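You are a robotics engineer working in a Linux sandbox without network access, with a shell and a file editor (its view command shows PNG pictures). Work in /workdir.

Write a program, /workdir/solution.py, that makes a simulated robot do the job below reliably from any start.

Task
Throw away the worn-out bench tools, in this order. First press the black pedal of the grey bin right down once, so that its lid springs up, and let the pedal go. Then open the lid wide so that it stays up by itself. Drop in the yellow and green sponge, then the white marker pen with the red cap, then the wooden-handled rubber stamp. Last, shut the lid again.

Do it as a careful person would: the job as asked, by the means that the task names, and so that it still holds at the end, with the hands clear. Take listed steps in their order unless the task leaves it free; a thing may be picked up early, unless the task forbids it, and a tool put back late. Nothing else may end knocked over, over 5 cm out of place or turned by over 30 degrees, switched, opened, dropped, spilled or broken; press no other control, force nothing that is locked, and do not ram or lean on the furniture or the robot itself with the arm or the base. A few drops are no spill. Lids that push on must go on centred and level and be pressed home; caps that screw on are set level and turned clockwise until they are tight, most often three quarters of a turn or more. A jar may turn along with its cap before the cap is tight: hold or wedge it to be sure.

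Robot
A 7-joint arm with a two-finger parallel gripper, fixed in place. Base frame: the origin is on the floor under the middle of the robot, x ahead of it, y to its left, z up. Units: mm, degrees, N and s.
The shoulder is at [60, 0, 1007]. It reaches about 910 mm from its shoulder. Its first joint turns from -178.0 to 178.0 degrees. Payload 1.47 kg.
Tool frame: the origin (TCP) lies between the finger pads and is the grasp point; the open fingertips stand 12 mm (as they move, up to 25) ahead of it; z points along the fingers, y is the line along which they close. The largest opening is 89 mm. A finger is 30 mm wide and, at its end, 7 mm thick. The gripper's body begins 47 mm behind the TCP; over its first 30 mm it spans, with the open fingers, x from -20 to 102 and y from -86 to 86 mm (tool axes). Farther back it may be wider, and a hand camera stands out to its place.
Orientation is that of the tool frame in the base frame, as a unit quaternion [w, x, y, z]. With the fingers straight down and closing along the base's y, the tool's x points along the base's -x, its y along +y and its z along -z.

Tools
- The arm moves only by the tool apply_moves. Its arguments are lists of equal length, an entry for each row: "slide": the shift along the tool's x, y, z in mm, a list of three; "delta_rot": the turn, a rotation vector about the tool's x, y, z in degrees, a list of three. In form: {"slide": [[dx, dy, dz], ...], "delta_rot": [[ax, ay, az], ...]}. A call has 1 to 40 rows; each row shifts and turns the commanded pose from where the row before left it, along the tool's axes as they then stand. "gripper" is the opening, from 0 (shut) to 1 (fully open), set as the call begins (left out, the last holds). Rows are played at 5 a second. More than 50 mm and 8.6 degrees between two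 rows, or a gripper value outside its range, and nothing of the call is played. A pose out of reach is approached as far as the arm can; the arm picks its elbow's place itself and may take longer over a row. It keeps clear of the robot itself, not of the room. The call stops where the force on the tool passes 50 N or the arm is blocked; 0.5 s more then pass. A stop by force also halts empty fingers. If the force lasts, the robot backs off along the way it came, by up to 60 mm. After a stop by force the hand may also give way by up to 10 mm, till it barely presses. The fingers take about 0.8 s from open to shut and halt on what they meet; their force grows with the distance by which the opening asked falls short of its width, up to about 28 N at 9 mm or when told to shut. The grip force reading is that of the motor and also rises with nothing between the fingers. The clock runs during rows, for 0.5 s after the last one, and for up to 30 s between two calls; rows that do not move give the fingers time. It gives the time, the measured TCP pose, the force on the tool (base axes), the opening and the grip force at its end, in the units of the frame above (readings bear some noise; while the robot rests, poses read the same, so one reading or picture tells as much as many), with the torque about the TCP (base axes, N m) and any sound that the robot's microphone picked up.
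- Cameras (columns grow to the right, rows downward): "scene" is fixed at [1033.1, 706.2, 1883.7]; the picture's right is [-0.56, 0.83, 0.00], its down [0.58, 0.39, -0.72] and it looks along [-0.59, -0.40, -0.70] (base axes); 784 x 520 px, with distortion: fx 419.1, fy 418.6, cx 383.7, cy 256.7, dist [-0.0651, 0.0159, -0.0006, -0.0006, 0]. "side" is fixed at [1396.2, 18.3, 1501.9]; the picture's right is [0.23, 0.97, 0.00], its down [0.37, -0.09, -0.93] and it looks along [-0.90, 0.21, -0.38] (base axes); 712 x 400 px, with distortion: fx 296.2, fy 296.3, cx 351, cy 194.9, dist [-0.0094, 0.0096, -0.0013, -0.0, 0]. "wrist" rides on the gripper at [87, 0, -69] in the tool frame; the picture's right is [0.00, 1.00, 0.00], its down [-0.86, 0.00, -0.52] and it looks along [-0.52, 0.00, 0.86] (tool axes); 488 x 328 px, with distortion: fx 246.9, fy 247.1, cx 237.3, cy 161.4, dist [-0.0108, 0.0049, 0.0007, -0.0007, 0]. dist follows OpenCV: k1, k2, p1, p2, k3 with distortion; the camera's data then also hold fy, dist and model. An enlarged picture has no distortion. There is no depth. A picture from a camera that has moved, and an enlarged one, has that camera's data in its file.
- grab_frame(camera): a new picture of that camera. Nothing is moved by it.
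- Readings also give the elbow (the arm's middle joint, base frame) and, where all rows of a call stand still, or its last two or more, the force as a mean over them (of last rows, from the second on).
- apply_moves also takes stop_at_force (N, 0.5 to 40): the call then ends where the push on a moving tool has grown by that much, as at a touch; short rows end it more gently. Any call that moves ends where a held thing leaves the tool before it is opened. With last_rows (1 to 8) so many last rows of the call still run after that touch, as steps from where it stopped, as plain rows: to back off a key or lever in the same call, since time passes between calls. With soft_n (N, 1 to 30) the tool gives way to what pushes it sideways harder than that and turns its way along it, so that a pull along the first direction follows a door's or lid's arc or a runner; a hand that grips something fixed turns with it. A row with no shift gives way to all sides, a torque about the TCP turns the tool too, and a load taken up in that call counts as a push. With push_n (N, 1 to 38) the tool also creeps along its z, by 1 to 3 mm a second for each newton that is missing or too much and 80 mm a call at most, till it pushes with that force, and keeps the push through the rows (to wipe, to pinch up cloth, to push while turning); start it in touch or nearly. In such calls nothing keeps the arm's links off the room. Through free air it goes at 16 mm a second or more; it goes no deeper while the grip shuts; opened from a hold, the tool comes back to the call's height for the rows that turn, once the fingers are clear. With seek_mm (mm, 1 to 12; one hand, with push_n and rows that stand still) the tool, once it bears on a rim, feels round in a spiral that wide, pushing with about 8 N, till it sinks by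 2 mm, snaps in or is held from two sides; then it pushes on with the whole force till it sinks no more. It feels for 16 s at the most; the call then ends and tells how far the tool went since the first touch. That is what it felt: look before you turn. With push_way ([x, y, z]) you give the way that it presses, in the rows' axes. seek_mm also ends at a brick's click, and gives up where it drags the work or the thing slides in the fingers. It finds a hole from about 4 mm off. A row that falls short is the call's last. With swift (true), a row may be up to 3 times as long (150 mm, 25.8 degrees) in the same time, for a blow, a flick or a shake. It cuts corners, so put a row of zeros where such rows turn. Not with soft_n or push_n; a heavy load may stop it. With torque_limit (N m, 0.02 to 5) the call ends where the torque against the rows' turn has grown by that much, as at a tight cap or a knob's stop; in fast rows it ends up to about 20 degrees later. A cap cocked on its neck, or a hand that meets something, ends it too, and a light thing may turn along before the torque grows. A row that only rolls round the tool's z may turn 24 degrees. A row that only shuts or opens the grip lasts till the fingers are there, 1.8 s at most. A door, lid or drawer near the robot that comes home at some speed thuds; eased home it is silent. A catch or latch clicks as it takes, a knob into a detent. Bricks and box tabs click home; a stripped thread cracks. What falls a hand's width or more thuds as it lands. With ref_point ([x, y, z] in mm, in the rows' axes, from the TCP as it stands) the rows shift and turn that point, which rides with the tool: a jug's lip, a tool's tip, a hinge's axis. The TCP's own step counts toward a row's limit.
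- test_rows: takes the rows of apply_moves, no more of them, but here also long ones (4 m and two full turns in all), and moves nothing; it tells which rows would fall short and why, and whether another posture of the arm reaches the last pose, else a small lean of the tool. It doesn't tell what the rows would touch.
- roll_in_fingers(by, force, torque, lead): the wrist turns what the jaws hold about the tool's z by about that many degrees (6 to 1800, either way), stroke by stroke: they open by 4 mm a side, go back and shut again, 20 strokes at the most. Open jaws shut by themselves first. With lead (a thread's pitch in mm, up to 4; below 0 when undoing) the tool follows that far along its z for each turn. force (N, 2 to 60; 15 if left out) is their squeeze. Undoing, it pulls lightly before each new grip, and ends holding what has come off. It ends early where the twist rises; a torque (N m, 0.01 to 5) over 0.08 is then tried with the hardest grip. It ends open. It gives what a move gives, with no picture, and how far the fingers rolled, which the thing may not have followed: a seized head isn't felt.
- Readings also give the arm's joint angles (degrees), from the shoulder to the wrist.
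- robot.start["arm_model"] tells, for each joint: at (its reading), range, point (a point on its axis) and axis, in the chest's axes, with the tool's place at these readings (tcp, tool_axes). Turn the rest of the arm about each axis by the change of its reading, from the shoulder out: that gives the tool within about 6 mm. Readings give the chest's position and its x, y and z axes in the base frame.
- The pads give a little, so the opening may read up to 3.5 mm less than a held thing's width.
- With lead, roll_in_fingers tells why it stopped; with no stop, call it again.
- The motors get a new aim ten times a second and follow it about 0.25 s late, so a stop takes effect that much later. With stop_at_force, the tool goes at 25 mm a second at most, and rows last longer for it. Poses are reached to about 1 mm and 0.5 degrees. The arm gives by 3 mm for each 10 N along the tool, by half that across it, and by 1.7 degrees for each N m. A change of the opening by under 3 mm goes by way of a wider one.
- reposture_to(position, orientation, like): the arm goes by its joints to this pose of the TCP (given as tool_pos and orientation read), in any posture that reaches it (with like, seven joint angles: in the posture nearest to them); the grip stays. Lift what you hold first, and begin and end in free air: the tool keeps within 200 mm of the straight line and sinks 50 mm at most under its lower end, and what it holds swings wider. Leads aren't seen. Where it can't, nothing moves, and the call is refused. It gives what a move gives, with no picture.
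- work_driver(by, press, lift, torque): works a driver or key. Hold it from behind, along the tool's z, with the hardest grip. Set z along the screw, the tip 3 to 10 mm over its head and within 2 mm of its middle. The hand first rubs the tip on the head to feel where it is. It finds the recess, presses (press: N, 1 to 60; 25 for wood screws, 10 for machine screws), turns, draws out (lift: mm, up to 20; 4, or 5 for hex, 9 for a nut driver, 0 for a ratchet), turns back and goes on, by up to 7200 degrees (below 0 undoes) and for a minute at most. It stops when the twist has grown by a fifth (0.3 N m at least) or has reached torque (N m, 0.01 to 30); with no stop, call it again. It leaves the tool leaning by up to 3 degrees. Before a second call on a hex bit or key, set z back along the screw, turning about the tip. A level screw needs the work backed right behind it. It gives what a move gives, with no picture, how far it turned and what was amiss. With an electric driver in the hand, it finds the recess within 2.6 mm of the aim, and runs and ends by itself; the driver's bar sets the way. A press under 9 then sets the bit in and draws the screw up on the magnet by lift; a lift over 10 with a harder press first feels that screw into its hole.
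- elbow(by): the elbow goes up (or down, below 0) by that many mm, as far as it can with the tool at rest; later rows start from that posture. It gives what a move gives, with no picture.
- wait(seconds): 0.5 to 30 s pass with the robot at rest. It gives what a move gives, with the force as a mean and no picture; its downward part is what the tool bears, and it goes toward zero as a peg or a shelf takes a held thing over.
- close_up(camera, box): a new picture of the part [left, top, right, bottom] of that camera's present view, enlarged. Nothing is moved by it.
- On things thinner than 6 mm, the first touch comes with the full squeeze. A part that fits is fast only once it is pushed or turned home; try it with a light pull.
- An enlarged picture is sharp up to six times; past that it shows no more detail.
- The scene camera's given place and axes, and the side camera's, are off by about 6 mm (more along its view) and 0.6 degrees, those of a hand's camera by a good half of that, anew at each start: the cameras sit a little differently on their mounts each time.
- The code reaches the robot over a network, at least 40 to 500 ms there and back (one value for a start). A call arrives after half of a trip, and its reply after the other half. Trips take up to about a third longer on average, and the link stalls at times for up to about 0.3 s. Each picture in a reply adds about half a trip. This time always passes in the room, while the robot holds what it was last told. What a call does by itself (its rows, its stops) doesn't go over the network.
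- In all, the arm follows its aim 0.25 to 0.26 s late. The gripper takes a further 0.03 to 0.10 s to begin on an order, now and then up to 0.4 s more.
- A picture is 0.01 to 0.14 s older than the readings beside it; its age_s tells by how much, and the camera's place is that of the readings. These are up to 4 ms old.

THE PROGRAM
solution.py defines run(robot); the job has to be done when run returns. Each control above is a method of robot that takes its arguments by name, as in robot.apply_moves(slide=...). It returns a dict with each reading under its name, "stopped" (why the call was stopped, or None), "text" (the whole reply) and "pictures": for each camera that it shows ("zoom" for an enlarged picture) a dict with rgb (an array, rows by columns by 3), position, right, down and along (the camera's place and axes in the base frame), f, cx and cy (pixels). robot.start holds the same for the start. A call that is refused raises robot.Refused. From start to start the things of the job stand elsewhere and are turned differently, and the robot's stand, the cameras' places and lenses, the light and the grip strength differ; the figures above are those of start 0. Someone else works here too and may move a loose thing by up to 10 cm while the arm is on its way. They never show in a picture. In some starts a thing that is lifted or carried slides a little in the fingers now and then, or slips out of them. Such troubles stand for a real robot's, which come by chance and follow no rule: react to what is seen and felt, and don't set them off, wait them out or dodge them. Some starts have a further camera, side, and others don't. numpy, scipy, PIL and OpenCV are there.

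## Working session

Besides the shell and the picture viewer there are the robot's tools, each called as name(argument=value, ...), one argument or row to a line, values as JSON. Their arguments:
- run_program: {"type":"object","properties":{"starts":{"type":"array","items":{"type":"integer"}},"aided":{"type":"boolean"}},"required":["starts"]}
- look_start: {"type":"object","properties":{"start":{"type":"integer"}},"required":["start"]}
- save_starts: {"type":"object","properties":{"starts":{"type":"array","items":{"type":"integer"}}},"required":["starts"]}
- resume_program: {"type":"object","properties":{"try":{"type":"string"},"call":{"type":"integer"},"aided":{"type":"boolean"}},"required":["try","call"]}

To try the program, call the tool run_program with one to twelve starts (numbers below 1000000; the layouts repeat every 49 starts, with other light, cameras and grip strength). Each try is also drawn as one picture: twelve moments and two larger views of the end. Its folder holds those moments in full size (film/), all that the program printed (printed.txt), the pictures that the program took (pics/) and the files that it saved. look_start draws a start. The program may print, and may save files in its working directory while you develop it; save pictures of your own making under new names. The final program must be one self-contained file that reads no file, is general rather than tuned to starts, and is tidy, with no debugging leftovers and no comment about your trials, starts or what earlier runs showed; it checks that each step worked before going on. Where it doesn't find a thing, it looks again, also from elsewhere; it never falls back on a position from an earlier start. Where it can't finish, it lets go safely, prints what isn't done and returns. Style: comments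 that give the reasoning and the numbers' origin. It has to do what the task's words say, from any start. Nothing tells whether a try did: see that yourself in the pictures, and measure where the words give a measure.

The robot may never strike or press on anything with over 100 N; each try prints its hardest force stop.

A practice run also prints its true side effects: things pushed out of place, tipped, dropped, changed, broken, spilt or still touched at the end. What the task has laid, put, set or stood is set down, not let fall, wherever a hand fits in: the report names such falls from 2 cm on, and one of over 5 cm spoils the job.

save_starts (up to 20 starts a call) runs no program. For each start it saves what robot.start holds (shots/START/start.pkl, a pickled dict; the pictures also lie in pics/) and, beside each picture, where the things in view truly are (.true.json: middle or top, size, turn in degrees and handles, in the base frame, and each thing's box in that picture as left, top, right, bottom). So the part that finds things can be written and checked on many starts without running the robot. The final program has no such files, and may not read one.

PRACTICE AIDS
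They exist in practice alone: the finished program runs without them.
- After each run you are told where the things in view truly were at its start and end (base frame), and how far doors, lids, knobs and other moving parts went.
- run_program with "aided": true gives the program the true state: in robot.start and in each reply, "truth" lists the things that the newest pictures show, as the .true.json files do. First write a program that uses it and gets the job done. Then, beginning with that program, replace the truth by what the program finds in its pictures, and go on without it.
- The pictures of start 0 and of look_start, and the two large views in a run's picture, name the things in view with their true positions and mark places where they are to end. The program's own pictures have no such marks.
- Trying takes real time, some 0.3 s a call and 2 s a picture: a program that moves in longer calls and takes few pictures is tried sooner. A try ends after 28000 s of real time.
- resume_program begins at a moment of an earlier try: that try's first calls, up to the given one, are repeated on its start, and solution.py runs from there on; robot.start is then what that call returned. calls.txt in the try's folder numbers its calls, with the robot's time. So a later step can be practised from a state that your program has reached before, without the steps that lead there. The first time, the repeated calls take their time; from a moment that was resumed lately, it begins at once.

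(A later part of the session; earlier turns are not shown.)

```bash
cd /workdir && mkdir -p dev && cat > dev/summ.py <<'E'
import json,glob,pickle,numpy as np,os,sys
for s in sorted(map(int,os.listdir('shots'))):
    T={}
    seen={}
    for f in glob.glob(f'shots/{s}/pics/*.true.json'):
        for t in json.load(open(f))['things']:
            T[t['name']]=t
            if 'box' in t: seen.setdefault(t['name'][:7],[]).append(f.split('_')[-1][:2])
    st=pickle.load(open(f'shots/{s}/start.pkl','rb'))
    print(s,list(st['pictures']),st['tool_pos'],st.get('chest position',st.get('chest_position')))
    for n,t in T.items():
        print('   ',n,{k:v for k,v in t.items() if k not in('name','box','moves','now')})
E
python3 dev/summ.py; python3 -c "
import pickle
st=pickle.load(open('shots/0/start.pkl','rb'))
for k,v in st.items():
    if k!='pictures': print(k,':',v)
print({k:{a:(b if a!='rgb' else b.shape) for a,b in v.items()} for k,v in st['pictures'].items()})"
```

```text
0 ['scene', 'wrist', 'side'] [326.8, 9.2, 1229.4] [-0.0, 0.0, 1007.1]
    pedal {'centre': [426.0, 274.0, 799.0], 'handles': [[426.0, 271.0, 804.0]], 'axis': [0.95, 0.31, 0.0], 'pivot': [351.0, 507.0, 796.0], 'shut_open': [0.0, 6.0]}
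    pedal bin lid {'centre': [380.0, 415.0, 1123.0], 'handles': [[422.0, 286.0, 1111.0]], 'axis': [-0.95, -0.31, 0.0], 'pivot': [342.0, 536.0, 1109.0], 'shut_open': [0.0, 94.0]}
    sponge {'centre': [742.0, 61.0, 776.0], 'corners': [[795.0, 74.0, 763.0], [750.0, 114.0, 763.0], [690.0, 48.0, 789.0], [735.0, 7.0, 763.0]], 'top_z': 792.0}
    marker pen {'centre': [502.0, 148.0, 769.0], 'size': [135.0, 20.0, 18.0], 'yaw': -45.0, 'tilt': 0, 'foot_top_z': [760.0, 778.0]}
    rubber stamp {'centre': [787.0, 327.0, 799.0], 'size': [62.0, 32.0, 78.0], 'yaw': -75.0, 'tilt': 0, 'foot_top_z': [760.0, 838.0], 'handles': [[787.0, 327.0, 821.0]]}
1 ['scene', 'wrist', 'side'] [326.8, 10.7, 1229.5] [-0.2, 0.2, 1006.9]
    pedal {'centre': [584.0, 384.0, 799.0], 'handles': [[586.0, 382.0, 804.0]], 'axis': [0.49, 0.87, 0.0], 'pivot': [370.0, 503.0, 796.0], 'shut_open': [0.0, 6.0]}
    pedal bin lid {'centre': [454.0, 456.0, 1123.0], 'handles': [[572.0, 390.0, 1111.0]], 'axis': [-0.49, -0.87, 0.0], 'pivot': [344.0, 518.0, 1109.0], 'shut_open': [0.0, 94.0]}
    sponge {'centre': [635.0, 70.0, 776.0], 'corners': [[670.0, 29.0, 763.0], [660.0, 118.0, 777.0], [600.0, 111.0, 763.0], [610.0, 22.0, 763.0]], 'top_z': 792.0}
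    marker pen {'centre': [360.0, 100.0, 769.0], 'size': [135.0, 20.0, 18.0], 'yaw': -90.0, 'tilt': 0, 'foot_top_z': [760.0, 778.0]}
    rubber stamp {'centre': [543.0, 85.0, 799.0], 'size': [62.0, 32.0, 78.0], 'yaw': 72.0, 'tilt': 0, 'foot_top_z': [760.0, 838.0], 'handles': [[543.0, 85.0, 821.0]]}
2 ['scene', 'wrist', 'side'] [326.9, -6.3, 1229.6] [0.0, 0.0, 1007.0]
    pedal {'centre': [561.0, 57.0, 799.0], 'handles': [[560.0, 54.0, 804.0]], 'axis': [0.87, -0.48, 0.0], 'pivot': [680.0, 271.0, 796.0], 'shut_open': [0.0, 6.0]}
    pedal bin lid {'centre': [633.0, 187.0, 1123.0], 'handles': [[568.0, 68.0, 1111.0]], 'axis': [-0.87, 0.48, 0.0], 'pivot': [695.0, 297.0, 1109.0], 'shut_open': [0.0, 94.0]}
    sponge {'centre': [828.0, -206.0, 776.0], 'corners': [[878.0, -185.0, 789.0], [827.0, -152.0, 763.0], [778.0, -227.0, 763.0], [829.0, -260.0, 763.0]], 'top_z': 792.0}
    marker pen {'centre': [510.0, -200.0, 769.0], 'size': [135.0, 20.0, 18.0], 'yaw': -90.0, 'tilt': 0, 'foot_top_z': [760.0, 778.0]}
    rubber stamp {'centre': [667.0, -425.0, 799.0], 'size': [62.0, 32.0, 78.0], 'yaw': 19.0, 'tilt': 0, 'foot_top_z': [760.0, 838.0], 'handles': [[667.0, -425.0, 821.0]]}
3 ['scene', 'wrist', 'side'] [320.6, -57.4, 1229.8] [0.1, -0.1, 1006.9]
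    pedal {'centre': [448.0, 419.0, 799.0], 'handles': [[449.0, 417.0, 804.0]], 'axis': [0.89, 0.45, 0.0], 'pivot': [337.0, 638.0, 796.0], 'shut_open': [0.0, 6.0]}
    pedal bin lid {'centre': [380.0, 552.0, 1123.0], 'handles': [[442.0, 431.0, 1111.0]], 'axis': [-0.89, -0.45, 0.0], 'pivot': [323.0, 664.0, 1109.0], 'shut_open': [0.0, 94.0]}
    sponge {'centre': [272.0, -1.0, 776.0], 'corners': [[322.0, -22.0, 763.0], [273.0, 53.0, 763.0], [222.0, 20.0, 763.0], [271.0, -55.0, 789.0]], 'top_z': 792.0}
    marker pen {'centre': [260.0, 250.0, 769.0], 'size': [135.0, 20.0, 18.0], 'yaw': -90.0, 'tilt': 0, 'foot_top_z': [760.0, 778.0]}
    rubber stamp {'centre': [523.0, 274.0, 799.0], 'size': [62.0, 32.0, 78.0], 'yaw': -147.0, 'tilt': 0, 'foot_top_z': [760.0, 838.0], 'handles': [[523.0, 274.0, 821.0]]}
4 ['scene', 'wrist', 'side'] [326.7, -13.9, 1229.6] [-0.0, 0.2, 1007.1]
    pedal {'centre': [564.0, 276.0, 799.0], 'handles': [[566.0, 273.0, 804.0]], 'axis': [0.8, 0.6, 0.0], 'pivot': [416.0, 471.0, 796.0], 'shut_open': [0.0, 6.0]}
    pedal bin lid {'centre': [474.0, 394.0, 1123.0], 'handles': [[556.0, 286.0, 1111.0]], 'axis': [-0.8, -0.6, 0.0], 'pivot': [397.0, 495.0, 1109.0], 'shut_open': [0.0, 94.0]}
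    sponge {'centre': [479.0, -4.0, 776.0], 'corners': [[531.0, 11.0, 763.0], [446.0, 38.0, 763.0], [427.0, -19.0, 763.0], [512.0, -46.0, 789.0]], 'top_z': 792.0}
    marker pen {'centre': [360.0, 50.0, 769.0], 'size': [135.0, 20.0, 18.0], 'yaw': -90.0, 'tilt': 0, 'foot_top_z': [760.0, 778.0]}
    rubber stamp {'centre': [651.0, 110.0, 799.0], 'size': [62.0, 32.0, 78.0], 'yaw': -110.0, 'tilt': 0, 'foot_top_z': [760.0, 838.0], 'handles': [[651.0, 110.0, 821.0]]}
5 ['scene', 'wrist', 'side'] [319.7, 61.1, 1229.3] [0.1, -0.1, 1006.9]
    pedal {'centre': [452.0, 387.0, 799.0], 'handles': [[451.0, 384.0, 804.0]], 'axis': [0.99, -0.16, 0.0], 'pivot': [492.0, 629.0, 796.0], 'shut_open': [0.0, 6.0]}
    pedal bin lid {'centre': [476.0, 534.0, 1123.0], 'handles': [[454.0, 400.0, 1111.0]], 'axis': [-0.99, 0.16, 0.0], 'pivot': [496.0, 658.0, 1109.0], 'shut_open': [0.0, 94.0]}
    sponge {'centre': [382.0, 108.0, 776.0], 'corners': [[427.0, 78.0, 789.0], [427.0, 138.0, 763.0], [337.0, 138.0, 763.0], [337.0, 78.0, 763.0]], 'top_z': 792.0}
    marker pen {'centre': [260.0, 350.0, 769.0], 'size': [135.0, 20.0, 18.0], 'yaw': -90.0, 'tilt': 0, 'foot_top_z': [760.0, 778.0]}
    rubber stamp {'centre': [577.0, 306.0, 799.0], 'size': [62.0, 32.0, 78.0], 'yaw': -103.0, 'tilt': 0, 'foot_top_z': [760.0, 838.0], 'handles': [[577.0, 306.0, 821.0]]}
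6 ['scene', 'wrist', 'side'] [421.9, 93.0, 1229.7] [0.0, -0.0, 1007.1]
    pedal {'centre': [500.0, 159.0, 799.0], 'handles': [[500.0, 156.0, 804.0]], 'axis': [1.0, 0.1, 0.0], 'pivot': [476.0, 403.0, 796.0], 'shut_open': [0.0, 6.0]}
    pedal bin lid {'centre': [485.0, 307.0, 1123.0], 'handles': [[498.0, 172.0, 1111.0]], 'axis': [-1.0, -0.1, 0.0], 'pivot': [473.0, 432.0, 1109.0], 'shut_open': [0.0, 94.0]}
    sponge {'centre': [427.0, -162.0, 776.0], 'corners': [[480.0, -153.0, 763.0], [398.0, -116.0, 777.0], [374.0, -171.0, 763.0], [456.0, -207.0, 763.0]], 'top_z': 792.0}
    marker pen {'centre': [360.0, 0.0, 769.0], 'size': [135.0, 20.0, 18.0], 'yaw': -90.0, 'tilt': 0, 'foot_top_z': [760.0, 778.0]}
    rubber stamp {'centre': [537.0, -150.0, 799.0], 'size': [62.0, 32.0, 78.0], 'yaw': -45.0, 'tilt': 0, 'foot_top_z': [760.0, 838.0], 'handles': [[537.0, -150.0, 821.0]]}
    pedal bin {'centre': [485.0, 308.0, 932.0], 'size': [250.0, 250.0, 345.0], 'yaw': 6.0, 'tilt': 0, 'foot_top_z': [760.0, 1105.0]}
7 ['scene', 'wrist', 'side'] [319.8, 61.8, 1229.3] [-0.1, 0.2, 1006.9]
    pedal {'centre': [430.0, 351.0, 799.0], 'handles': [[430.0, 348.0, 804.0]], 'axis': [0.97, 0.22, 0.0], 'pivot': [375.0, 590.0, 796.0], 'shut_open': [0.0, 6.0]}
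    pedal bin lid {'centre': [396.0, 496.0, 1123.0], 'handles': [[427.0, 364.0, 1111.0]], 'axis': [-0.97, -0.22, 0.0], 'pivot': [368.0, 619.0, 1109.0], 'shut_open': [0.0, 94.0]}
    sponge {'centre': [352.0, 29.0, 776.0], 'corners': [[403.0, 46.0, 777.0], [317.0, 70.0, 789.0], [301.0, 12.0, 763.0], [387.0, -12.0, 763.0]], 'top_z': 792.0}
    marker pen {'centre': [260.0, 250.0, 769.0], 'size': [135.0, 20.0, 18.0], 'yaw': -90.0, 'tilt': 0, 'foot_top_z': [760.0, 778.0]}
    rubber stamp {'centre': [398.0, 238.0, 799.0], 'size': [62.0, 32.0, 78.0], 'yaw': -72.0, 'tilt': 0, 'foot_top_z': [760.0, 838.0], 'handles': [[398.0, 238.0, 821.0]]}
8 ['scene', 'wrist', 'side'] [426.0, 77.0, 1229.2] [0.0, 0.2, 1006.9]
    pedal {'centre': [516.0, 122.0, 799.0], 'handles': [[515.0, 119.0, 804.0]], 'axis': [0.96, -0.29, 0.0], 'pivot': [586.0, 357.0, 796.0], 'shut_open': [0.0, 6.0]}
    pedal bin lid {'centre': [559.0, 265.0, 1123.0], 'handles': [[520.0, 135.0, 1111.0]], 'axis': [-0.96, 0.29, 0.0], 'pivot': [595.0, 386.0, 1109.0], 'shut_open': [0.0, 94.0]}
    sponge {'centre': [484.0, -162.0, 776.0], 'corners': [[531.0, -136.0, 789.0], [479.0, -108.0, 763.0], [437.0, -188.0, 763.0], [490.0, -216.0, 777.0]], 'top_z': 792.0}
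    marker pen {'centre': [360.0, 100.0, 769.0], 'size': [135.0, 20.0, 18.0], 'yaw': -90.0, 'tilt': 0, 'foot_top_z': [760.0, 778.0]}
    rubber stamp {'centre': [686.0, -128.0, 799.0], 'size': [62.0, 32.0, 78.0], 'yaw': 89.0, 'tilt': 0, 'foot_top_z': [760.0, 838.0], 'handles': [[686.0, -128.0, 821.0]]}
9 ['scene', 'wrist', 'side'] [326.4, 17.0, 1229.7] [0.0, 0.0, 1007.1]
    pedal {'centre': [512.0, -192.0, 799.0], 'handles': [[510.0, -194.0, 804.0]], 'axis': [0.76, -0.65, 0.0], 'pivot': [672.0, -6.0, 796.0], 'shut_open': [0.0, 6.0]}
    pedal bin lid {'centre': [610.0, -79.0, 1123.0], 'handles': [[521.0, -182.0, 1111.0]], 'axis': [-0.76, 0.65, 0.0], 'pivot': [692.0, 16.0, 1109.0], 'shut_open': [0.0, 94.0]}
    sponge {'centre': [364.0, -305.0, 776.0], 'corners': [[403.0, -342.0, 763.0], [413.0, -283.0, 777.0], [325.0, -268.0, 789.0], [315.0, -326.0, 763.0]], 'top_z': 792.0}
    marker pen {'centre': [255.0, -255.0, 769.0], 'size': [135.0, 20.0, 18.0], 'yaw': -135.0, 'tilt': 0, 'foot_top_z': [760.0, 778.0]}
    rubber stamp {'centre': [347.0, -646.0, 799.0], 'size': [62.0, 32.0, 78.0], 'yaw': -54.0, 'tilt': 0, 'foot_top_z': [760.0, 838.0], 'handles': [[347.0, -646.0, 821.0]]}
10 ['scene', 'wrist', 'side'] [323.4, 44.5, 1229.6] [-0.0, 0.2, 1006.9]
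    pedal {'centre': [538.0, 387.0, 799.0], 'handles': [[541.0, 385.0, 804.0]], 'axis': [0.5, 0.87, 0.0], 'pivot': [325.0, 508.0, 796.0], 'shut_open': [0.0, 6.0]}
    pedal bin lid {'centre': [409.0, 460.0, 1123.0], 'handles': [[527.0, 393.0, 1111.0]], 'axis': [-0.5, -0.87, 0.0], 'pivot': [299.0, 523.0, 1109.0], 'shut_open': [0.0, 94.0]}
    sponge {'centre': [361.0, 193.0, 776.0], 'corners': [[410.0, 171.0, 777.0], [400.0, 231.0, 763.0], [312.0, 214.0, 763.0], [322.0, 155.0, 763.0]], 'top_z': 792.0}
    marker pen {'centre': [260.0, 150.0, 769.0], 'size': [135.0, 20.0, 18.0], 'yaw': -90.0, 'tilt': 0, 'foot_top_z': [760.0, 778.0]}
    rubber stamp {'centre': [542.0, 174.0, 799.0], 'size': [62.0, 32.0, 78.0], 'yaw': -65.0, 'tilt': 0, 'foot_top_z': [760.0, 838.0], 'handles': [[542.0, 174.0, 821.0]]}
11 ['scene', 'wrist', 'side'] [428.1, 66.2, 1229.3] [-0.0, 0.1, 1007.0]
    pedal {'centre': [528.0, -140.0, 799.0], 'handles': [[526.0, -142.0, 804.0]], 'axis': [0.65, -0.76, 0.0], 'pivot': [713.0, 20.0, 796.0], 'shut_open': [0.0, 6.0]}
    pedal bin lid {'centre': [641.0, -42.0, 1123.0], 'handles': [[538.0, -131.0, 1111.0]], 'axis': [-0.65, 0.76, 0.0], 'pivot': [736.0, 40.0, 1109.0], 'shut_open': [0.0, 94.0]}
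    sponge {'centre': [371.0, -288.0, 776.0], 'corners': [[394.0, -336.0, 763.0], [425.0, -285.0, 777.0], [348.0, -239.0, 789.0], [317.0, -290.0, 763.0]], 'top_z': 792.0}
    marker pen {'centre': [255.0, -184.0, 769.0], 'size': [135.0, 20.0, 18.0], 'yaw': -135.0, 'tilt': 0, 'foot_top_z': [760.0, 778.0]}
    rubber stamp {'centre': [407.0, -497.0, 799.0], 'size': [62.0, 32.0, 78.0], 'yaw': 141.0, 'tilt': 0, 'foot_top_z': [760.0, 838.0], 'handles': [[407.0, -497.0, 821.0]]}
12 ['scene', 'wrist', 'side'] [323.1, 46.5, 1229.5] [-0.0, 0.0, 1006.9]
    pedal {'centre': [236.0, 682.0, 799.0], 'handles': [[239.0, 682.0, 804.0]], 'axis': [-0.14, 0.99, 0.0], 'pivot': [-7.0, 648.0, 796.0], 'shut_open': [0.0, 6.0]}
    pedal bin lid {'centre': [88.0, 661.0, 1123.0], 'handles': [[223.0, 680.0, 1111.0]], 'axis': [0.14, -0.99, 0.0], 'pivot': [-37.0, 644.0, 1109.0], 'shut_open': [0.0, 94.0]}
    sponge {'centre': [380.0, 269.0, 776.0], 'corners': [[407.0, 316.0, 763.0], [327.0, 275.0, 789.0], [354.0, 222.0, 763.0], [434.0, 262.0, 763.0]], 'top_z': 792.0}
    marker pen {'centre': [219.0, 361.0, 769.0], 'size': [135.0, 20.0, 18.0], 'yaw': -45.0, 'tilt': 0, 'foot_top_z': [760.0, 778.0]}
    rubber stamp {'centre': [583.0, 502.0, 799.0], 'size': [62.0, 32.0, 78.0], 'yaw': 77.0, 'tilt': 0, 'foot_top_z': [760.0, 838.0], 'handles': [[583.0, 502.0, 821.0]]}
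13 ['scene', 'wrist', 'side'] [327.0, -0.3, 1229.5] [-0.1, 0.1, 1007.0]
    pedal {'centre': [795.0, 15.0, 799.0], 'handles': [[797.0, 12.0, 804.0]], 'axis': [0.86, 0.5, 0.0], 'pivot': [672.0, 226.0, 796.0], 'shut_open': [0.0, 6.0]}
    pedal bin lid {'centre': [720.0, 143.0, 1123.0], 'handles': [[789.0, 26.0, 1111.0]], 'axis': [-0.86, -0.5, 0.0], 'pivot': [657.0, 252.0, 1109.0], 'shut_open': [0.0, 94.0]}
    sponge {'centre': [269.0, -173.0, 776.0], 'corners': [[266.0, -227.0, 763.0], [321.0, -156.0, 763.0], [273.0, -119.0, 763.0], [218.0, -190.0, 777.0]], 'top_z': 792.0}
    marker pen {'centre': [361.0, -78.0, 769.0], 'size': [135.0, 20.0, 18.0], 'yaw': -135.0, 'tilt': 0, 'foot_top_z': [760.0, 778.0]}
    rubber stamp {'centre': [471.0, -253.0, 799.0], 'size': [62.0, 32.0, 78.0], 'yaw': 35.0, 'tilt': 0, 'foot_top_z': [760.0, 838.0], 'handles': [[471.0, -253.0, 821.0]]}
14 ['scene', 'wrist', 'side'] [325.7, 28.9, 1229.6] [0.2, 0.0, 1007.0]
    pedal {'centre': [288.0, 549.0, 799.0], 'handles': [[290.0, 548.0, 804.0]], 'axis': [0.18, 0.98, 0.0], 'pivot': [47.0, 593.0, 796.0], 'shut_open': [0.0, 6.0]}
    pedal bin lid {'centre': [141.0, 575.0, 1123.0], 'handles': [[275.0, 551.0, 1111.0]], 'axis': [-0.18, -0.98, 0.0], 'pivot': [17.0, 598.0, 1109.0], 'shut_open': [0.0, 94.0]}
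    sponge {'centre': [336.0, 428.0, 776.0], 'corners': [[379.0, 460.0, 777.0], [323.0, 480.0, 763.0], [293.0, 396.0, 763.0], [349.0, 376.0, 763.0]], 'top_z': 792.0}
    marker pen {'centre': [219.0, 290.0, 769.0], 'size': [135.0, 20.0, 18.0], 'yaw': -45.0, 'tilt': 0, 'foot_top_z': [760.0, 778.0]}
    rubber stamp {'centre': [397.0, 268.0, 799.0], 'size': [62.0, 32.0, 78.0], 'yaw': -105.0, 'tilt': 0, 'foot_top_z': [760.0, 838.0], 'handles': [[397.0, 268.0, 821.0]]}
15 ['scene', 'wrist', 'side'] [321.8, 52.5, 1229.7] [-0.1, 0.0, 1007.1]
    pedal {'centre': [450.0, 414.0, 799.0], 'handles': [[451.0, 411.0, 804.0]], 'axis': [0.89, 0.45, 0.0], 'pivot': [339.0, 632.0, 796.0], 'shut_open': [0.0, 6.0]}
    pedal bin lid {'centre': [382.0, 546.0, 1123.0], 'handles': [[444.0, 425.0, 1111.0]], 'axis': [-0.89, -0.45, 0.0], 'pivot': [325.0, 659.0, 1109.0], 'shut_open': [0.0, 94.0]}
    sponge {'centre': [739.0, 161.0, 776.0], 'corners': [[755.0, 212.0, 763.0], [697.0, 195.0, 777.0], [723.0, 109.0, 789.0], [781.0, 126.0, 763.0]], 'top_z': 792.0}
    marker pen {'centre': [502.0, 219.0, 769.0], 'size': [135.0, 20.0, 18.0], 'yaw': -45.0, 'tilt': 0, 'foot_top_z': [760.0, 778.0]}
    rubber stamp {'centre': [555.0, 319.0, 799.0], 'size': [62.0, 32.0, 78.0], 'yaw': -50.0, 'tilt': 0, 'foot_top_z': [760.0, 838.0], 'handles': [[555.0, 319.0, 821.0]]}
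16 ['scene', 'wrist', 'side'] [420.1, 100.4, 1229.6] [0.0, 0.1, 1007.0]
    pedal {'centre': [433.0, 59.0, 799.0], 'handles': [[430.0, 60.0, 804.0]], 'axis': [-0.45, -0.89, 0.0], 'pivot': [652.0, -51.0, 796.0], 'shut_open': [0.0, 6.0]}
    pedal bin lid {'centre': [566.0, -8.0, 1123.0], 'handles': [[445.0, 53.0, 1111.0]], 'axis': [0.45, 0.89, 0.0], 'pivot': [679.0, -64.0, 1109.0], 'shut_open': [0.0, 94.0]}
    sponge {'centre': [227.0, -373.0, 776.0], 'corners': [[275.0, -397.0, 763.0], [268.0, -338.0, 763.0], [179.0, -348.0, 777.0], [186.0, -407.0, 763.0]], 'top_z': 792.0}
    marker pen {'centre': [290.0, -219.0, 769.0], 'size': [135.0, 20.0, 18.0], 'yaw': -135.0, 'tilt': 0, 'foot_top_z': [760.0, 778.0]}
    rubber stamp {'centre': [570.0, -334.0, 799.0], 'size': [62.0, 32.0, 78.0], 'yaw': 99.0, 'tilt': 0, 'foot_top_z': [760.0, 838.0], 'handles': [[570.0, -334.0, 821.0]]}
< truncated lines 105-136 >
...29.4] [0.0, -0.0, 1006.9]
    pedal {'centre': [458.0, 479.0, 799.0], 'handles': [[460.0, 477.0, 804.0]], 'axis': [0.7, 0.71, 0.0], 'pivot': [283.0, 652.0, 796.0], 'shut_open': [0.0, 6.0]}
    pedal bin lid {'centre': [352.0, 584.0, 1123.0], 'handles': [[448.0, 489.0, 1111.0]], 'axis': [-0.7, -0.71, 0.0], 'pivot': [262.0, 673.0, 1109.0], 'shut_open': [0.0, 94.0]}
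    sponge {'centre': [231.0, 69.0, 776.0], 'corners': [[260.0, 24.0, 777.0], [262.0, 113.0, 789.0], [202.0, 114.0, 763.0], [200.0, 25.0, 763.0]], 'top_z': 792.0}
    marker pen {'centre': [260.0, 250.0, 769.0], 'size': [135.0, 20.0, 18.0], 'yaw': -90.0, 'tilt': 0, 'foot_top_z': [760.0, 778.0]}
    rubber stamp {'centre': [392.0, 94.0, 799.0], 'size': [62.0, 32.0, 78.0], 'yaw': -137.0, 'tilt': 0, 'foot_top_z': [760.0, 838.0], 'handles': [[392.0, 94.0, 821.0]]}
23 ['scene', 'wrist', 'side'] [326.1, 24.4, 1229.3] [0.1, -0.2, 1007.0]
    pedal {'centre': [293.0, 522.0, 799.0], 'handles': [[295.0, 520.0, 804.0]], 'axis': [0.57, 0.82, 0.0], 'pivot': [92.0, 663.0, 796.0], 'shut_open': [0.0, 6.0]}
    pedal bin lid {'centre': [171.0, 608.0, 1123.0], 'handles': [[282.0, 530.0, 1111.0]], 'axis': [-0.57, -0.82, 0.0], 'pivot': [67.0, 680.0, 1109.0], 'shut_open': [0.0, 94.0]}
    sponge {'centre': [426.0, 286.0, 776.0], 'corners': [[480.0, 287.0, 763.0], [403.0, 335.0, 763.0], [372.0, 284.0, 763.0], [448.0, 237.0, 777.0]], 'top_z': 792.0}
    marker pen {'centre': [219.0, 290.0, 769.0], 'size': [135.0, 20.0, 18.0], 'yaw': -45.0, 'tilt': 0, 'foot_top_z': [760.0, 778.0]}
    rubber stamp {'centre': [315.0, 422.0, 799.0], 'size': [62.0, 32.0, 78.0], 'yaw': 125.0, 'tilt': 0, 'foot_top_z': [760.0, 838.0], 'handles': [[315.0, 422.0, 821.0]]}
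24 ['scene', 'wrist', 'side'] [327.2, 6.6, 1229.3] [-0.1, -0.3, 1007.0]
    pedal {'centre': [273.0, 445.0, 799.0], 'handles': [[276.0, 443.0, 804.0]], 'axis': [0.64, 0.77, 0.0], 'pivot': [84.0, 601.0, 796.0], 'shut_open': [0.0, 6.0]}
    pedal bin lid {'centre': [158.0, 540.0, 1123.0], 'handles': [[263.0, 454.0, 1111.0]], 'axis': [-0.64, -0.77, 0.0], 'pivot': [61.0, 621.0, 1109.0], 'shut_open': [0.0, 94.0]}
    sponge {'centre': [405.0, 213.0, 776.0], 'corners': [[425.0, 263.0, 763.0], [351.0, 212.0, 763.0], [386.0, 163.0, 777.0], [459.0, 214.0, 789.0]], 'top_z': 792.0}
    marker pen {'centre': [219.0, 290.0, 769.0], 'size': [135.0, 20.0, 18.0], 'yaw': -45.0, 'tilt': 0, 'foot_top_z': [760.0, 778.0]}
    rubber stamp {'centre': [434.0, 324.0, 799.0], 'size': [62.0, 32.0, 78.0], 'yaw': -8.0, 'tilt': 0, 'foot_top_z': [760.0, 838.0], 'handles': [[434.0, 324.0, 821.0]]}
25 ['scene', 'wrist', 'side'] [319.9, 61.8, 1229.5] [0.0, -0.0, 1007.0]
    pedal {'centre': [291.0, 451.0, 799.0], 'handles': [[288.0, 450.0, 804.0]], 'axis': [0.25, -0.97, 0.0], 'pivot': [528.0, 512.0, 796.0], 'shut_open': [0.0, 6.0]}
    pedal bin lid {'centre': [435.0, 488.0, 1123.0], 'handles': [[303.0, 454.0, 1111.0]], 'axis': [-0.25, 0.97, 0.0], 'pivot': [557.0, 519.0, 1109.0], 'shut_open': [0.0, 94.0]}
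    sponge {'centre': [287.0, 269.0, 776.0], 'corners': [[323.0, 229.0, 777.0], [311.0, 317.0, 789.0], [251.0, 309.0, 777.0], [263.0, 221.0, 763.0]], 'top_z': 792.0}
    marker pen {'centre': [310.0, 100.0, 769.0], 'size': [135.0, 20.0, 18.0], 'yaw': -90.0, 'tilt': 0, 'foot_top_z': [760.0, 778.0]}
    rubber stamp {'centre': [489.0, -22.0, 799.0], 'size': [62.0, 32.0, 78.0], 'yaw': 105.0, 'tilt': 0, 'foot_top_z': [760.0, 838.0], 'handles': [[489.0, -22.0, 821.0]]}
26 ['scene', 'wrist', 'side'] [327.1, -0.1, 1229.6] [0.0, -0.1, 1007.4]
    pedal {'centre': [272.0, 195.0, 799.0], 'handles': [[272.0, 192.0, 804.0]], 'axis': [1.0, 0.01, 0.0], 'pivot': [269.0, 440.0, 796.0], 'shut_open': [0.0, 6.0]}
    pedal bin lid {'centre': [270.0, 344.0, 1123.0], 'handles': [[272.0, 208.0, 1111.0]], 'axis': [-1.0, -0.01, 0.0], 'pivot': [268.0, 470.0, 1109.0], 'shut_open': [0.0, 94.0]}
    sponge {'centre': [595.0, -49.0, 776.0], 'corners': [[594.0, 5.0, 763.0], [545.0, -29.0, 763.0], [595.0, -103.0, 777.0], [645.0, -69.0, 763.0]], 'top_z': 792.0}
    marker pen {'centre': [431.0, 78.0, 769.0], 'size': [135.0, 20.0, 18.0], 'yaw': -45.0, 'tilt': 0, 'foot_top_z': [760.0, 778.0]}
    rubber stamp {'centre': [813.0, 245.0, 799.0], 'size': [62.0, 32.0, 78.0], 'yaw': 88.0, 'tilt': 0, 'foot_top_z': [760.0, 838.0], 'handles': [[813.0, 245.0, 821.0]]}
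27 ['scene', 'wrist', 'side'] [314.6, 80.6, 1229.6] [-0.1, -0.1, 1007.2]
    pedal {'centre': [223.0, 393.0, 799.0], 'handles': [[222.0, 390.0, 804.0]], 'axis': [0.94, -0.33, 0.0], 'pivot': [304.0, 624.0, 796.0], 'shut_open': [0.0, 6.0]}
    pedal bin lid {'centre': [273.0, 534.0, 1123.0], 'handles': [[228.0, 405.0, 1111.0]], 'axis': [-0.94, 0.33, 0.0], 'pivot': [314.0, 653.0, 1109.0], 'shut_open': [0.0, 94.0]}
    sponge {'centre': [660.0, 28.0, 776.0], 'corners': [[713.0, 22.0, 763.0], [644.0, 79.0, 789.0], [606.0, 33.0, 763.0], [676.0, -24.0, 763.0]], 'top_z': 792.0}
    marker pen {'centre': [431.0, 148.0, 769.0], 'size': [135.0, 20.0, 18.0], 'yaw': -45.0, 'tilt': 0, 'foot_top_z': [760.0, 778.0]}
    rubber stamp {'centre': [472.0, 358.0, 799.0], 'size': [62.0, 32.0, 78.0], 'yaw': -130.0, 'tilt': 0, 'foot_top_z': [760.0, 838.0], 'handles': [[472.0, 358.0, 821.0]]}
28 ['scene', 'wrist', 'side'] [327.1, -6.6, 1229.3] [0.1, 0.1, 1007.1]
    pedal {'centre': [235.0, 436.0, 799.0], 'handles': [[236.0, 433.0, 804.0]], 'axis': [1.0, 0.1, 0.0], 'pivot': [211.0, 680.0, 796.0], 'shut_open': [0.0, 6.0]}
    pedal bin lid {'centre': [221.0, 584.0, 1123.0], 'handles': [[234.0, 449.0, 1111.0]], 'axis': [-1.0, -0.1, 0.0], 'pivot': [208.0, 710.0, 1109.0], 'shut_open': [0.0, 94.0]}
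    sponge {'centre': [482.0, 315.0, 776.0], 'corners': [[476.0, 368.0, 763.0], [430.0, 330.0, 763.0], [487.0, 261.0, 777.0], [533.0, 300.0, 763.0]], 'top_z': 792.0}
    marker pen {'centre': [290.0, 290.0, 769.0], 'size': [135.0, 20.0, 18.0], 'yaw': -45.0, 'tilt': 0, 'foot_top_z': [760.0, 778.0]}
    rubber stamp {'centre': [621.0, 447.0, 799.0], 'size': [62.0, 32.0, 78.0], 'yaw': -64.0, 'tilt': 0, 'foot_top_z': [760.0, 838.0], 'handles': [[621.0, 447.0, 821.0]]}
29 ['scene', 'wrist', 'side'] [326.4, 22.1, 1229.4] [-0.1, 0.1, 1006.9]
    pedal {'centre': [272.0, 275.0, 799.0], 'handles': [[272.0, 272.0, 804.0]], 'axis': [1.0, -0.07, 0.0], 'pivot': [290.0, 519.0, 796.0], 'shut_open': [0.0, 6.0]}
    pedal bin lid {'centre': [283.0, 423.0, 1123.0], 'handles': [[273.0, 288.0, 1111.0]], 'axis': [-1.0, 0.07, 0.0], 'pivot': [292.0, 549.0, 1109.0], 'shut_open': [0.0, 94.0]}
    sponge {'centre': [556.0, -81.0, 776.0], 'corners': [[604.0, -55.0, 763.0], [515.0, -47.0, 777.0], [509.0, -107.0, 763.0], [598.0, -115.0, 763.0]], 'top_z': 792.0}
    marker pen {'centre': [431.0, 78.0, 769.0], 'size': [135.0, 20.0, 18.0], 'yaw': -45.0, 'tilt': 0, 'foot_top_z': [760.0, 778.0]}
    rubber stamp {'centre': [767.0, 210.0, 799.0], 'size': [62.0, 32.0, 78.0], 'yaw': -37.0, 'tilt': 0, 'foot_top_z': [760.0, 838.0], 'handles': [[767.0, 210.0, 821.0]]}
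30 ['scene', 'wrist', 'side'] [315.1, 78.9, 1229.7] [0.1, 0.0, 1007.0]
    pedal {'centre': [464.0, 483.0, 799.0], 'handles': [[467.0, 481.0, 804.0]], 'axis': [0.46, 0.89, 0.0], 'pivot': [247.0, 596.0, 796.0], 'shut_open': [0.0, 6.0]}
    pedal bin lid {'centre': [332.0, 552.0, 1123.0], 'handles': [[452.0, 489.0, 1111.0]], 'axis': [-0.46, -0.89, 0.0], 'pivot': [220.0, 610.0, 1109.0], 'shut_open': [0.0, 94.0]}
    sponge {'centre': [385.0, -4.0, 776.0], 'corners': [[430.0, -34.0, 763.0], [396.0, 49.0, 763.0], [340.0, 26.0, 763.0], [374.0, -57.0, 777.0]], 'top_z': 792.0}
    marker pen {'centre': [260.0, 250.0, 769.0], 'size': [135.0, 20.0, 18.0], 'yaw': -90.0, 'tilt': 0, 'foot_top_z': [760.0, 778.0]}
    rubber stamp {'centre': [468.0, 200.0, 799.0], 'size': [62.0, 32.0, 78.0], 'yaw': 9.0, 'tilt': 0, 'foot_top_z': [760.0, 838.0], 'handles': [[468.0, 200.0, 821.0]]}
31 ['scene', 'wrist', 'side'] [327.2, -11.4, 1229.5] [0.0, 0.1, 1007.2]
    pedal {'centre': [169.0, 515.0, 799.0], 'handles': [[166.0, 515.0, 804.0]], 'axis': [0.2, -0.98, 0.0], 'pivot': [409.0, 565.0, 796.0], 'shut_open': [0.0, 6.0]}
    pedal bin lid {'centre': [315.0, 546.0, 1123.0], 'handles': [[182.0, 518.0, 1111.0]], 'axis': [-0.2, 0.98, 0.0], 'pivot': [438.0, 572.0, 1109.0], 'shut_open': [0.0, 94.0]}
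    sponge {'centre': [329.0, 86.0, 776.0], 'corners': [[360.0, 42.0, 763.0], [358.0, 131.0, 777.0], [298.0, 130.0, 763.0], [300.0, 41.0, 763.0]], 'top_z': 792.0}
    marker pen {'centre': [260.0, 250.0, 769.0], 'size': [135.0, 20.0, 18.0], 'yaw': -90.0, 'tilt': 0, 'foot_top_z': [760.0, 778.0]}
    rubber stamp {'centre': [422.0, 317.0, 799.0], 'size': [62.0, 32.0, 78.0], 'yaw': -120.0, 'tilt': 0, 'foot_top_z': [760.0, 838.0], 'handles': [[422.0, 317.0, 821.0]]}
32 ['scene', 'wrist', 'side'] [319.4, -63.2, 1229.5] [0.1, 0.1, 1007.0]
    pedal {'centre': [457.0, 402.0, 799.0], 'handles': [[459.0, 399.0, 804.0]], 'axis': [0.81, 0.59, 0.0], 'pivot': [313.0, 600.0, 796.0], 'shut_open': [0.0, 6.0]}
    pedal bin lid {'centre': [370.0, 522.0, 1123.0], 'handles': [[450.0, 412.0, 1111.0]], 'axis': [-0.81, -0.59, 0.0], 'pivot': [295.0, 624.0, 1109.0], 'shut_open': [0.0, 94.0]}
    sponge {'centre': [409.0, 140.0, 776.0], 'corners': [[461.0, 125.0, 763.0], [403.0, 194.0, 763.0], [357.0, 155.0, 763.0], [415.0, 86.0, 777.0]], 'top_z': 792.0}
    marker pen {'centre': [260.0, 250.0, 769.0], 'size': [135.0, 20.0, 18.0], 'yaw': -90.0, 'tilt': 0, 'foot_top_z': [760.0, 778.0]}
    rubber stamp {'centre': [509.0, 225.0, 799.0], 'size': [62.0, 32.0, 78.0], 'yaw': -53.0, 'tilt': 0, 'foot_top_z': [760.0, 838.0], 'handles': [[509.0, 225.0, 821.0]]}
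33 ['scene', 'wrist', 'side'] [327.0, -6.1, 1229.3] [-0.0, -0.0, 1007.0]
    pedal {'centre': [309.0, -389.0, 799.0], 'handles': [[306.0, -388.0, 804.0]], 'axis': [-0.42, -0.91, 0.0], 'pivot': [531.0, -492.0, 796.0], 'shut_open': [0.0, 6.0]}
    pedal bin lid {'centre': [444.0, -452.0, 1123.0], 'handles': [[321.0, -395.0, 1111.0]], 'axis': [0.42, 0.91, 0.0], 'pivot': [558.0, -504.0, 1109.0], 'shut_open': [0.0, 94.0]}
    sponge {'centre': [76.0, -442.0, 776.0], 'corners': [[76.0, -496.0, 763.0], [126.0, -462.0, 763.0], [76.0, -388.0, 777.0], [26.0, -422.0, 763.0]], 'top_z': 792.0}
    marker pen {'centre': [50.0, -360.0, 769.0], 'size': [135.0, 20.0, 18.0], 'yaw': -180.0, 'tilt': 0, 'foot_top_z': [760.0, 778.0]}
    rubber stamp {'centre': [72.0, -626.0, 799.0], 'size': [62.0, 32.0, 78.0], 'yaw': 108.0, 'tilt': 0, 'foot_top_z': [760.0, 838.0], 'handles': [[72.0, -626.0, 821.0]]}
34 ['scene', 'wrist', 'side'] [326.2, -19.6, 1229.5] [0.0, -0.1, 1007.0]
    pedal {'centre': [566.0, 290.0, 799.0], 'handles': [[568.0, 287.0, 804.0]], 'axis': [0.88, 0.48, 0.0], 'pivot': [448.0, 504.0, 796.0], 'shut_open': [0.0, 6.0]}
    pedal bin lid {'centre': [495.0, 420.0, 1123.0], 'handles': [[560.0, 301.0, 1111.0]], 'axis': [-0.88, -0.48, 0.0], 'pivot': [434.0, 530.0, 1109.0], 'shut_open': [0.0, 94.0]}
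    sponge {'centre': [397.0, -107.0, 776.0], 'corners': [[441.0, -139.0, 777.0], [410.0, -55.0, 789.0], [353.0, -75.0, 763.0], [384.0, -159.0, 763.0]], 'top_z': 792.0}
    marker pen {'centre': [360.0, 100.0, 769.0], 'size': [135.0, 20.0, 18.0], 'yaw': -90.0, 'tilt': 0, 'foot_top_z': [760.0, 778.0]}
    rubber stamp {'centre': [689.0, -39.0, 799.0], 'size': [62.0, 32.0, 78.0], 'yaw': 79.0, 'tilt': 0, 'foot_top_z': [760.0, 838.0], 'handles': [[689.0, -39.0, 821.0]]}
35 ['scene', 'wrist', 'side'] [322.2, 51.0, 1229.6] [0.1, -0.3, 1007.1]
    pedal {'centre': [355.0, 368.0, 799.0], 'handles': [[356.0, 365.0, 804.0]], 'axis': [0.92, 0.4, 0.0], 'pivot': [257.0, 593.0, 796.0], 'shut_open': [0.0, 6.0]}
    pedal bin lid {'centre': [295.0, 505.0, 1123.0], 'handles': [[349.0, 380.0, 1111.0]], 'axis': [-0.92, -0.4, 0.0], 'pivot': [245.0, 620.0, 1109.0], 'shut_open': [0.0, 94.0]}
    sponge {'centre': [636.0, 270.0, 776.0], 'corners': [[685.0, 293.0, 763.0], [597.0, 307.0, 789.0], [587.0, 248.0, 763.0], [676.0, 234.0, 763.0]], 'top_z': 792.0}
    marker pen {'centre': [502.0, 148.0, 769.0], 'size': [135.0, 20.0, 18.0], 'yaw': -45.0, 'tilt': 0, 'foot_top_z': [760.0, 778.0]}
    rubber stamp {'centre': [729.0, 142.0, 799.0], 'size': [62.0, 32.0, 78.0], 'yaw': 134.0, 'tilt': 0, 'foot_top_z': [760.0, 838.0], 'handles': [[729.0, 142.0, 821.0]]}
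stopped : None
text : time: 0.0
tool_pos: [326.8, 9.2, 1229.4]
orientation: [0.0, 0.0, 1.0, 0.0]
contact_force: [0.3, -0.3, 0.1]
moment: [0.0, -0.01, -0.01]
grip_width: 89.0
grip_force: 0.0
joint angles: [77.6, -46.0, -31.9, 98.1, -26.2, 120.5, -139.7]
elbow: [48.5, -183.4, 1246.7]
chest position: [-0.0, 0.0, 1007.1]
chest axes: [[1.0, 0.0, 0.0], [0.0, 1.0, 0.0], [0.0, 0.0, 1.0]]
time : 0.0
tool_pos : [326.8, 9.2, 1229.4]
orientation : [0.0, 0.0, 1.0, 0.0]
contact_force : [0.3, -0.3, 0.1]
moment : [0.0, -0.01, -0.01]
grip_width : 89.0
grip_force : 0.0
joint angles : [77.6, -46.0, -31.9, 98.1, -26.2, 120.5, -139.7]
elbow : [48.5, -183.4, 1246.7]
chest position : [-0.0, 0.0, 1007.1]
chest axes : [[1.0, 0.0, 0.0], [0.0, 1.0, 0.0], [0.0, 0.0, 1.0]]
arm_model : {'at': [77.62, -46.03, -31.87, 98.08, -26.17, 120.5, -139.73], 'range': [[-175.0, 175.0], [-116.0, 118.0], [-175.0, 175.0], [-3.0, 181.0], [-175.0, 175.0], [-95.0, 178.0], [-175.0, 175.0]], 'point': [[60.0, 0.0, 0.0], [60.0, 0.0, 0.0], [14.8, -206.0, 203.4], [48.5, -181.7, 235.5], [268.8, -39.9, 469.3], [268.8, -39.9, 469.3], [326.8, 9.3, 372.3]], 'axis': [[0.0, 0.0, 1.0], [-0.9767, 0.2144, 0.0], [-0.1543, -0.703, 0.6943], [-0.7509, 0.5402, 0.38], [0.6575, 0.5569, 0.5076], [-0.6463, 0.7631, 0.0001], [0.0, 0.0001, -1.0]], 'slides': [False, False, False, False, False, False, False], 'tcp': [326.8, 9.3, 222.5], 'tool_axes': [[-1.0, 0.0, 0.0], [0.0, 1.0, 0.0001], [0.0, 0.0001, -1.0]]}
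{'scene': {'position': array([1033.1,  706.2, 1883.7]), 'right': array([-0.5635,  0.8261,  0.    ]), 'down': array([ 0.577 ,  0.3935, -0.7157]), 'along': array([-0.5912, -0.4032, -0.6985]), 'f': 419.1, 'cx': 383.7, 'cy': 256.7, 'fy': 418.6, 'dist': array([-0.0651,  0.0159, -0.0006, -0.0006,  0.    ]), 'model': 'radial', 'age_s': 0.051, 'rgb': (520, 784, 3)}, 'wrist': {'position': array([ 240. ,    7.7, 1299.6]), 'right': array([-2.0e-04,  1.0e+00, -1.3e-03]), 'down': array([8.556e-01, 8.000e-04, 5.175e-01]), 'along': array([ 0.5175, -0.001 , -0.8556]), 'f': 246.9, 'cx': 237.3, 'cy': 161.4, 'fy': 247.1, 'dist': array([-0.0108,  0.0049,  0.0007, -0.0007,  0.    ]), 'model': 'radial', 'age_s': 0.039, 'rgb': (328, 488, 3)}, 'side': {'position': array([1396.2,   18.3, 1501.9]), 'right': array([0.2295, 0.9733, 0.    ]), 'down': array([ 0.3679, -0.0867, -0.9258]), 'along': array([-0.9011,  0.2125, -0.3779]), 'f': 296.2, 'cx': 351.0, 'cy': 194.9, 'fy': 296.3, 'dist': array([-0.0094,  0.0096, -0.0013, -0.    ,  0.    ]), 'model': 'radial', 'age_s': 0.071, 'rgb': (400, 712, 3)}}
```

```bash
cd /workdir && cat > dev/mont.py <<'E'
import sys,pickle,numpy as np,cv2
cam=sys.argv[1]; ss=list(map(int,sys.argv[2].split(','))); cols=int(sys.argv[3]); out=sys.argv[4]
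ims=[]
for s in ss:
    st=pickle.load(open(f'shots/{s}/start.pkl','rb'))
    im=st['pictures'][cam]['rgb'][:,:,::-1].copy()
    cv2.putText(im,str(s),(5,20),0,0.7,(0,255,255),2)
    ims.append(im)
h=max(i.shape[0] for i in ims); w=max(i.shape[1] for i in ims)
rows=(len(ims)+cols-1)//cols
M=np.zeros((rows*h,cols*w,3),np.uint8)
for k,i in enumerate(ims):
    M[k//cols*h:k//cols*h+i.shape[0],k%cols*w:k%cols*w+i.shape[1]]=i
cv2.imwrite(out,M)
E
python3 dev/mont.py scene 1,2,3,6,9,12 2 dev/m1.png; python3 dev/mont.py scene 13,16,25,27,31,33 2 dev/m2.png; python3 dev/mont.py wrist 1,2,3,6,9,12,13,16,25,27,31,33 3 dev/m3.png
python3 - <<'E'
import json,glob,pickle,numpy as np,os
np.set_printoptions(precision=2,suppress=True,linewidth=200)
for s in sorted(map(int,os.listdir('shots'))):
    T={}
    for f in glob.glob(f'shots/{s}/pics/*.true.json'):
        for t in json.load(open(f))['things']: T[t['name']]=t
    st=pickle.load(open(f'shots/{s}/start.pkl','rb'))
    c=np.array(T['pedal bin lid']['centre'][:2]); p=np.array(T['pedal']['centre'][:2]) if 'pedal' in T else np.array(T['pedal bin lid']['handles'][0][:2])
    S=np.array([60,0]); d=c-S; f=p-c
    rel=(np.degrees(np.arctan2(f[1],f[0])-np.arctan2(-d[1],-d[0]))+180)%360-180
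    r=lambda n: int(np.linalg.norm(np.array(T[n]['centre'][:2])-S)) if n in T else None
    rb=lambda n: int(np.linalg.norm(np.array(T[n]['centre'][:2])-c)) if n in T else None
    P=st['pictures']
    print(s,'binR',int(np.linalg.norm(d)),'az',int(np.degrees(np.arctan2(d[1],d[0]))),'rel',int(rel),'pedR',int(np.linalg.norm(p-S)),'objR',r('sponge'),r('marker pen'),r('rubber stamp'),'tobin',rb('sponge'),rb('marker pen'),rb('rubber stamp'),P['scene']['position'].astype(int),int(P['scene']['f']),P['scene']['rgb'].shape[:2],int(P['wrist']['f']),P['wrist']['rgb'].shape[:2],np.array(st['joint angles']).astype(int))
E
```

```text
0 binR 524 az 52 rel 55 pedR 457 objR 684 466 797 tobin 506 293 416 [1033  706 1883] 419 (520, 784) 246 (328, 488) [  77  -46  -31   98  -26  120 -139]
1 binR 602 az 49 rel 101 pedR 649 objR 579 316 490 tobin 426 368 381 [1084   82 1888] 403 (520, 784) 246 (328, 488) [  77  -45  -31   98  -26  120 -139]
2 binR 602 az 18 rel 42 pedR 504 objR 795 492 740 tobin 438 406 612 [ 743 -640 2014] 374 (520, 784) 246 (328, 488) [  77  -47  -32   97  -27  121 -141]
3 binR 638 az 59 rel 57 pedR 571 objR 212 320 538 tobin 563 324 312 [1031   47 1906] 468 (520, 784) 246 (328, 488) [-95 -49  32  97  29 123 124]
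4 binR 571 az 43 rel 83 pedR 574 objR 419 304 601 tobin 398 362 334 [1042  679 1762] 470 (520, 784) 246 (328, 488) [  89  -53  -32   96  -33  127 -133]
5 binR 676 az 52 rel 28 pedR 550 objR 339 403 600 tobin 436 283 249 [ 664 -416 1724] 397 (520, 784) 246 (328, 488) [  60  -36  -23   99  -15  113 -145]
6 binR 524 az 35 rel 59 pedR 467 objR 401 300 500 tobin 472 331 459 [1120  266 1837] 471 (520, 784) 246 (328, 488) [  82  -21  -48   84  -16  109 -149]
7 binR 599 az 55 rel 47 pedR 510 objR 293 320 413 tobin 469 281 258 [ 982  757 1755] 467 (520, 784) 246 (328, 488) [  60  -36  -23   99  -15  113 -145]
8 binR 565 az 27 rel 45 pedR 472 objR 453 316 638 tobin 433 258 413 [ 115  646 1884] 513 (520, 784) 246 (328, 488) [ 104  -35  -53   82  -31  116 -137]
9 binR 555 az -8 rel 57 pedR 491 objR 430 321 706 tobin 334 396 625 [ 725 -897 1928] 400 (520, 784) 246 (328, 488) [  77  -45  -31   98  -25  120 -139]
10 binR 577 az 52 rel 97 pedR 615 objR 357 250 512 tobin 271 343 315 [1025  427 1837] 447 (520, 784) 246 (328, 488) [  51  -35  -21   99  -13  112 -151]
11 binR 582 az -4 rel 45 pedR 488 objR 423 268 606 tobin 365 411 511 [1150 -490 1838] 499 (520, 784) 246 (328, 488) [ 104  -36  -53   82  -32  117 -138]
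12 binR 661 az 87 rel 100 pedR 704 objR 418 394 724 tobin 488 327 519 [ 891  724 1914] 392 (520, 784) 246 (328, 488) [  63  -37  -26   99  -17  114 -145]
13 binR 675 az 12 rel 108 pedR 735 objR 271 310 482 tobin 550 421 467 [ 924 -485 1945] 477 (520, 784) 246 (328, 488) [  77  -46  -32   97  -26  121 -140]
14 binR 580 az 81 rel 87 pedR 594 objR 509 330 430 tobin 244 295 399 [ 836 -172 2220] 564 (520, 784) 246 (328, 488) [  59  -38  -26   99  -17  114 -149]
15 binR 633 az 59 rel 57 pedR 568 objR 697 493 588 tobin 525 348 285 [1074  550 1933] 404 (520, 784) 246 (328, 488) [  52  -34  -21  100  -12  112 -150]
16 binR 506 az 0 rel -25 pedR 377 objR 408 317 609 tobin 498 347 326 [  485 -1049  2148] 579 (520, 784) 246 (328, 488) [  82  -21  -47   84  -16  109 -148]
17 binR 543 az 40 rel -29 pedR 420 objR 408 269 429 tobin 239 301 406 [-202  749 1749] 445 (520, 784) 246 (328, 488) [  77  -46  -32   98  -26  120 -140]
18 binR 633 az 61 rel 95 pedR 663 objR 412 320 560 tobin 339 322 575 [1036  691 1857] 475 (520, 784) 246 (328, 488) [-96 -49  32  97  29 123 123]
19 binR 595 az -41 rel 77 pedR 581 objR 658 526 648 tobin 484 307 259 [ -227 -1152  2183] 510 (520, 784) 246 (328, 488) [  58  -38  -26   99  -17  114 -150]
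20 binR 642 az 41 rel 103 pedR 692 objR 562 364 461 tobin 335 348 266 [ 899 -236 1864] 393 (520, 784) 246 (328, 488) [  77  -47  -32   97  -27  121 -141]
21 binR 604 az 36 rel 43 pedR 506 objR 503 364 678 tobin 254 290 362 [1112  278 1927] 447 (520, 784) 246 (328, 488) [  83  -52  -32   96  -32  126 -137]
22 binR 652 az 63 rel 71 pedR 622 objR 184 320 345 tobin 529 346 491 [1265  518 2136] 646 (520, 784) 246 (328, 488) [  54  -33  -18  100  -11  111 -144]
23 binR 618 az 79 rel 65 pedR 571 objR 464 330 493 tobin 410 321 235 [ 760  956 1804] 462 (520, 784) 246 (328, 488) [  58  -38  -26   99  -17  114 -149]
24 binR 548 az 79 rel 60 pedR 493 objR 405 330 494 tobin 409 257 350 [ 803   42 1924] 405 (520, 784) 246 (328, 488) [  55  -38  -26   99  -17  114 -153]
25 binR 615 az 52 rel -38 pedR 506 objR 351 269 429 tobin 264 407 512 [  83  992 1785] 424 (520, 784) 246 (328, 488) [  60  -36  -23   99  -15  113 -145]
26 binR 403 az 58 rel 32 pedR 288 objR 537 379 791 tobin 509 310 551 [-207  426 1967] 574 (520, 784) 246 (328, 488) [  77  -46  -32   97  -26  121 -140]
27 binR 574 az 68 rel 2 pedR 425 objR 600 399 545 tobin 637 417 265 [ 629 -303 2030] 374 (520, 784) 246 (328, 488) [  52  -33  -18  100  -10  111 -147]
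28 binR 605 az 74 rel 20 pedR 469 objR 526 370 717 tobin 374 301 422 [-688  298 2046] 629 (520, 784) 246 (328, 488) [  52  -38  -26   99  -17  114 -156]
29 binR 478 az 62 rel 23 pedR 347 objR 502 379 737 tobin 573 375 528 [-181  531 1932] 550 (520, 784) 246 (328, 488) [  58  -38  -26   99  -17  114 -150]
30 binR 615 az 63 rel 88 pedR 629 objR 325 320 454 tobin 558 310 377 [ 912   56 1939] 430 (520, 784) 246 (328, 488) [  52  -33  -18  100  -11  111 -147]
31 binR 602 az 64 rel -52 pedR 526 objR 282 320 481 tobin 460 301 252 [-256  616 1980] 516 (520, 784) 246 (328, 488) [  51  -38  -26   99  -17  114 -157]
32 binR 607 az 59 rel 66 pedR 564 objR 376 320 502 tobin 383 293 327 [ 830  578 2005] 633 (520, 784) 246 (328, 488) [-96 -49  32  97  29 123 123]
33 binR 593 az -49 rel 24 pedR 461 objR 442 360 626 tobin 368 404 410 [-328 -322 1983] 406 (520, 784) 246 (328, 488) [  52  -38  -26   99  -17  114 -156]
34 binR 604 az 43 rel 74 pedR 583 objR 353 316 630 tobin 536 347 498 [1159  417 1861] 478 (520, 784) 246 (328, 488) [  86  -53  -32   96  -32  127 -135]
35 binR 557 az 65 rel 48 pedR 471 objR 636 466 683 tobin 414 412 565 [1162 -115 1699] 369 (520, 784) 246 (328, 488) [  52  -34  -21  100  -12  112 -150]
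```

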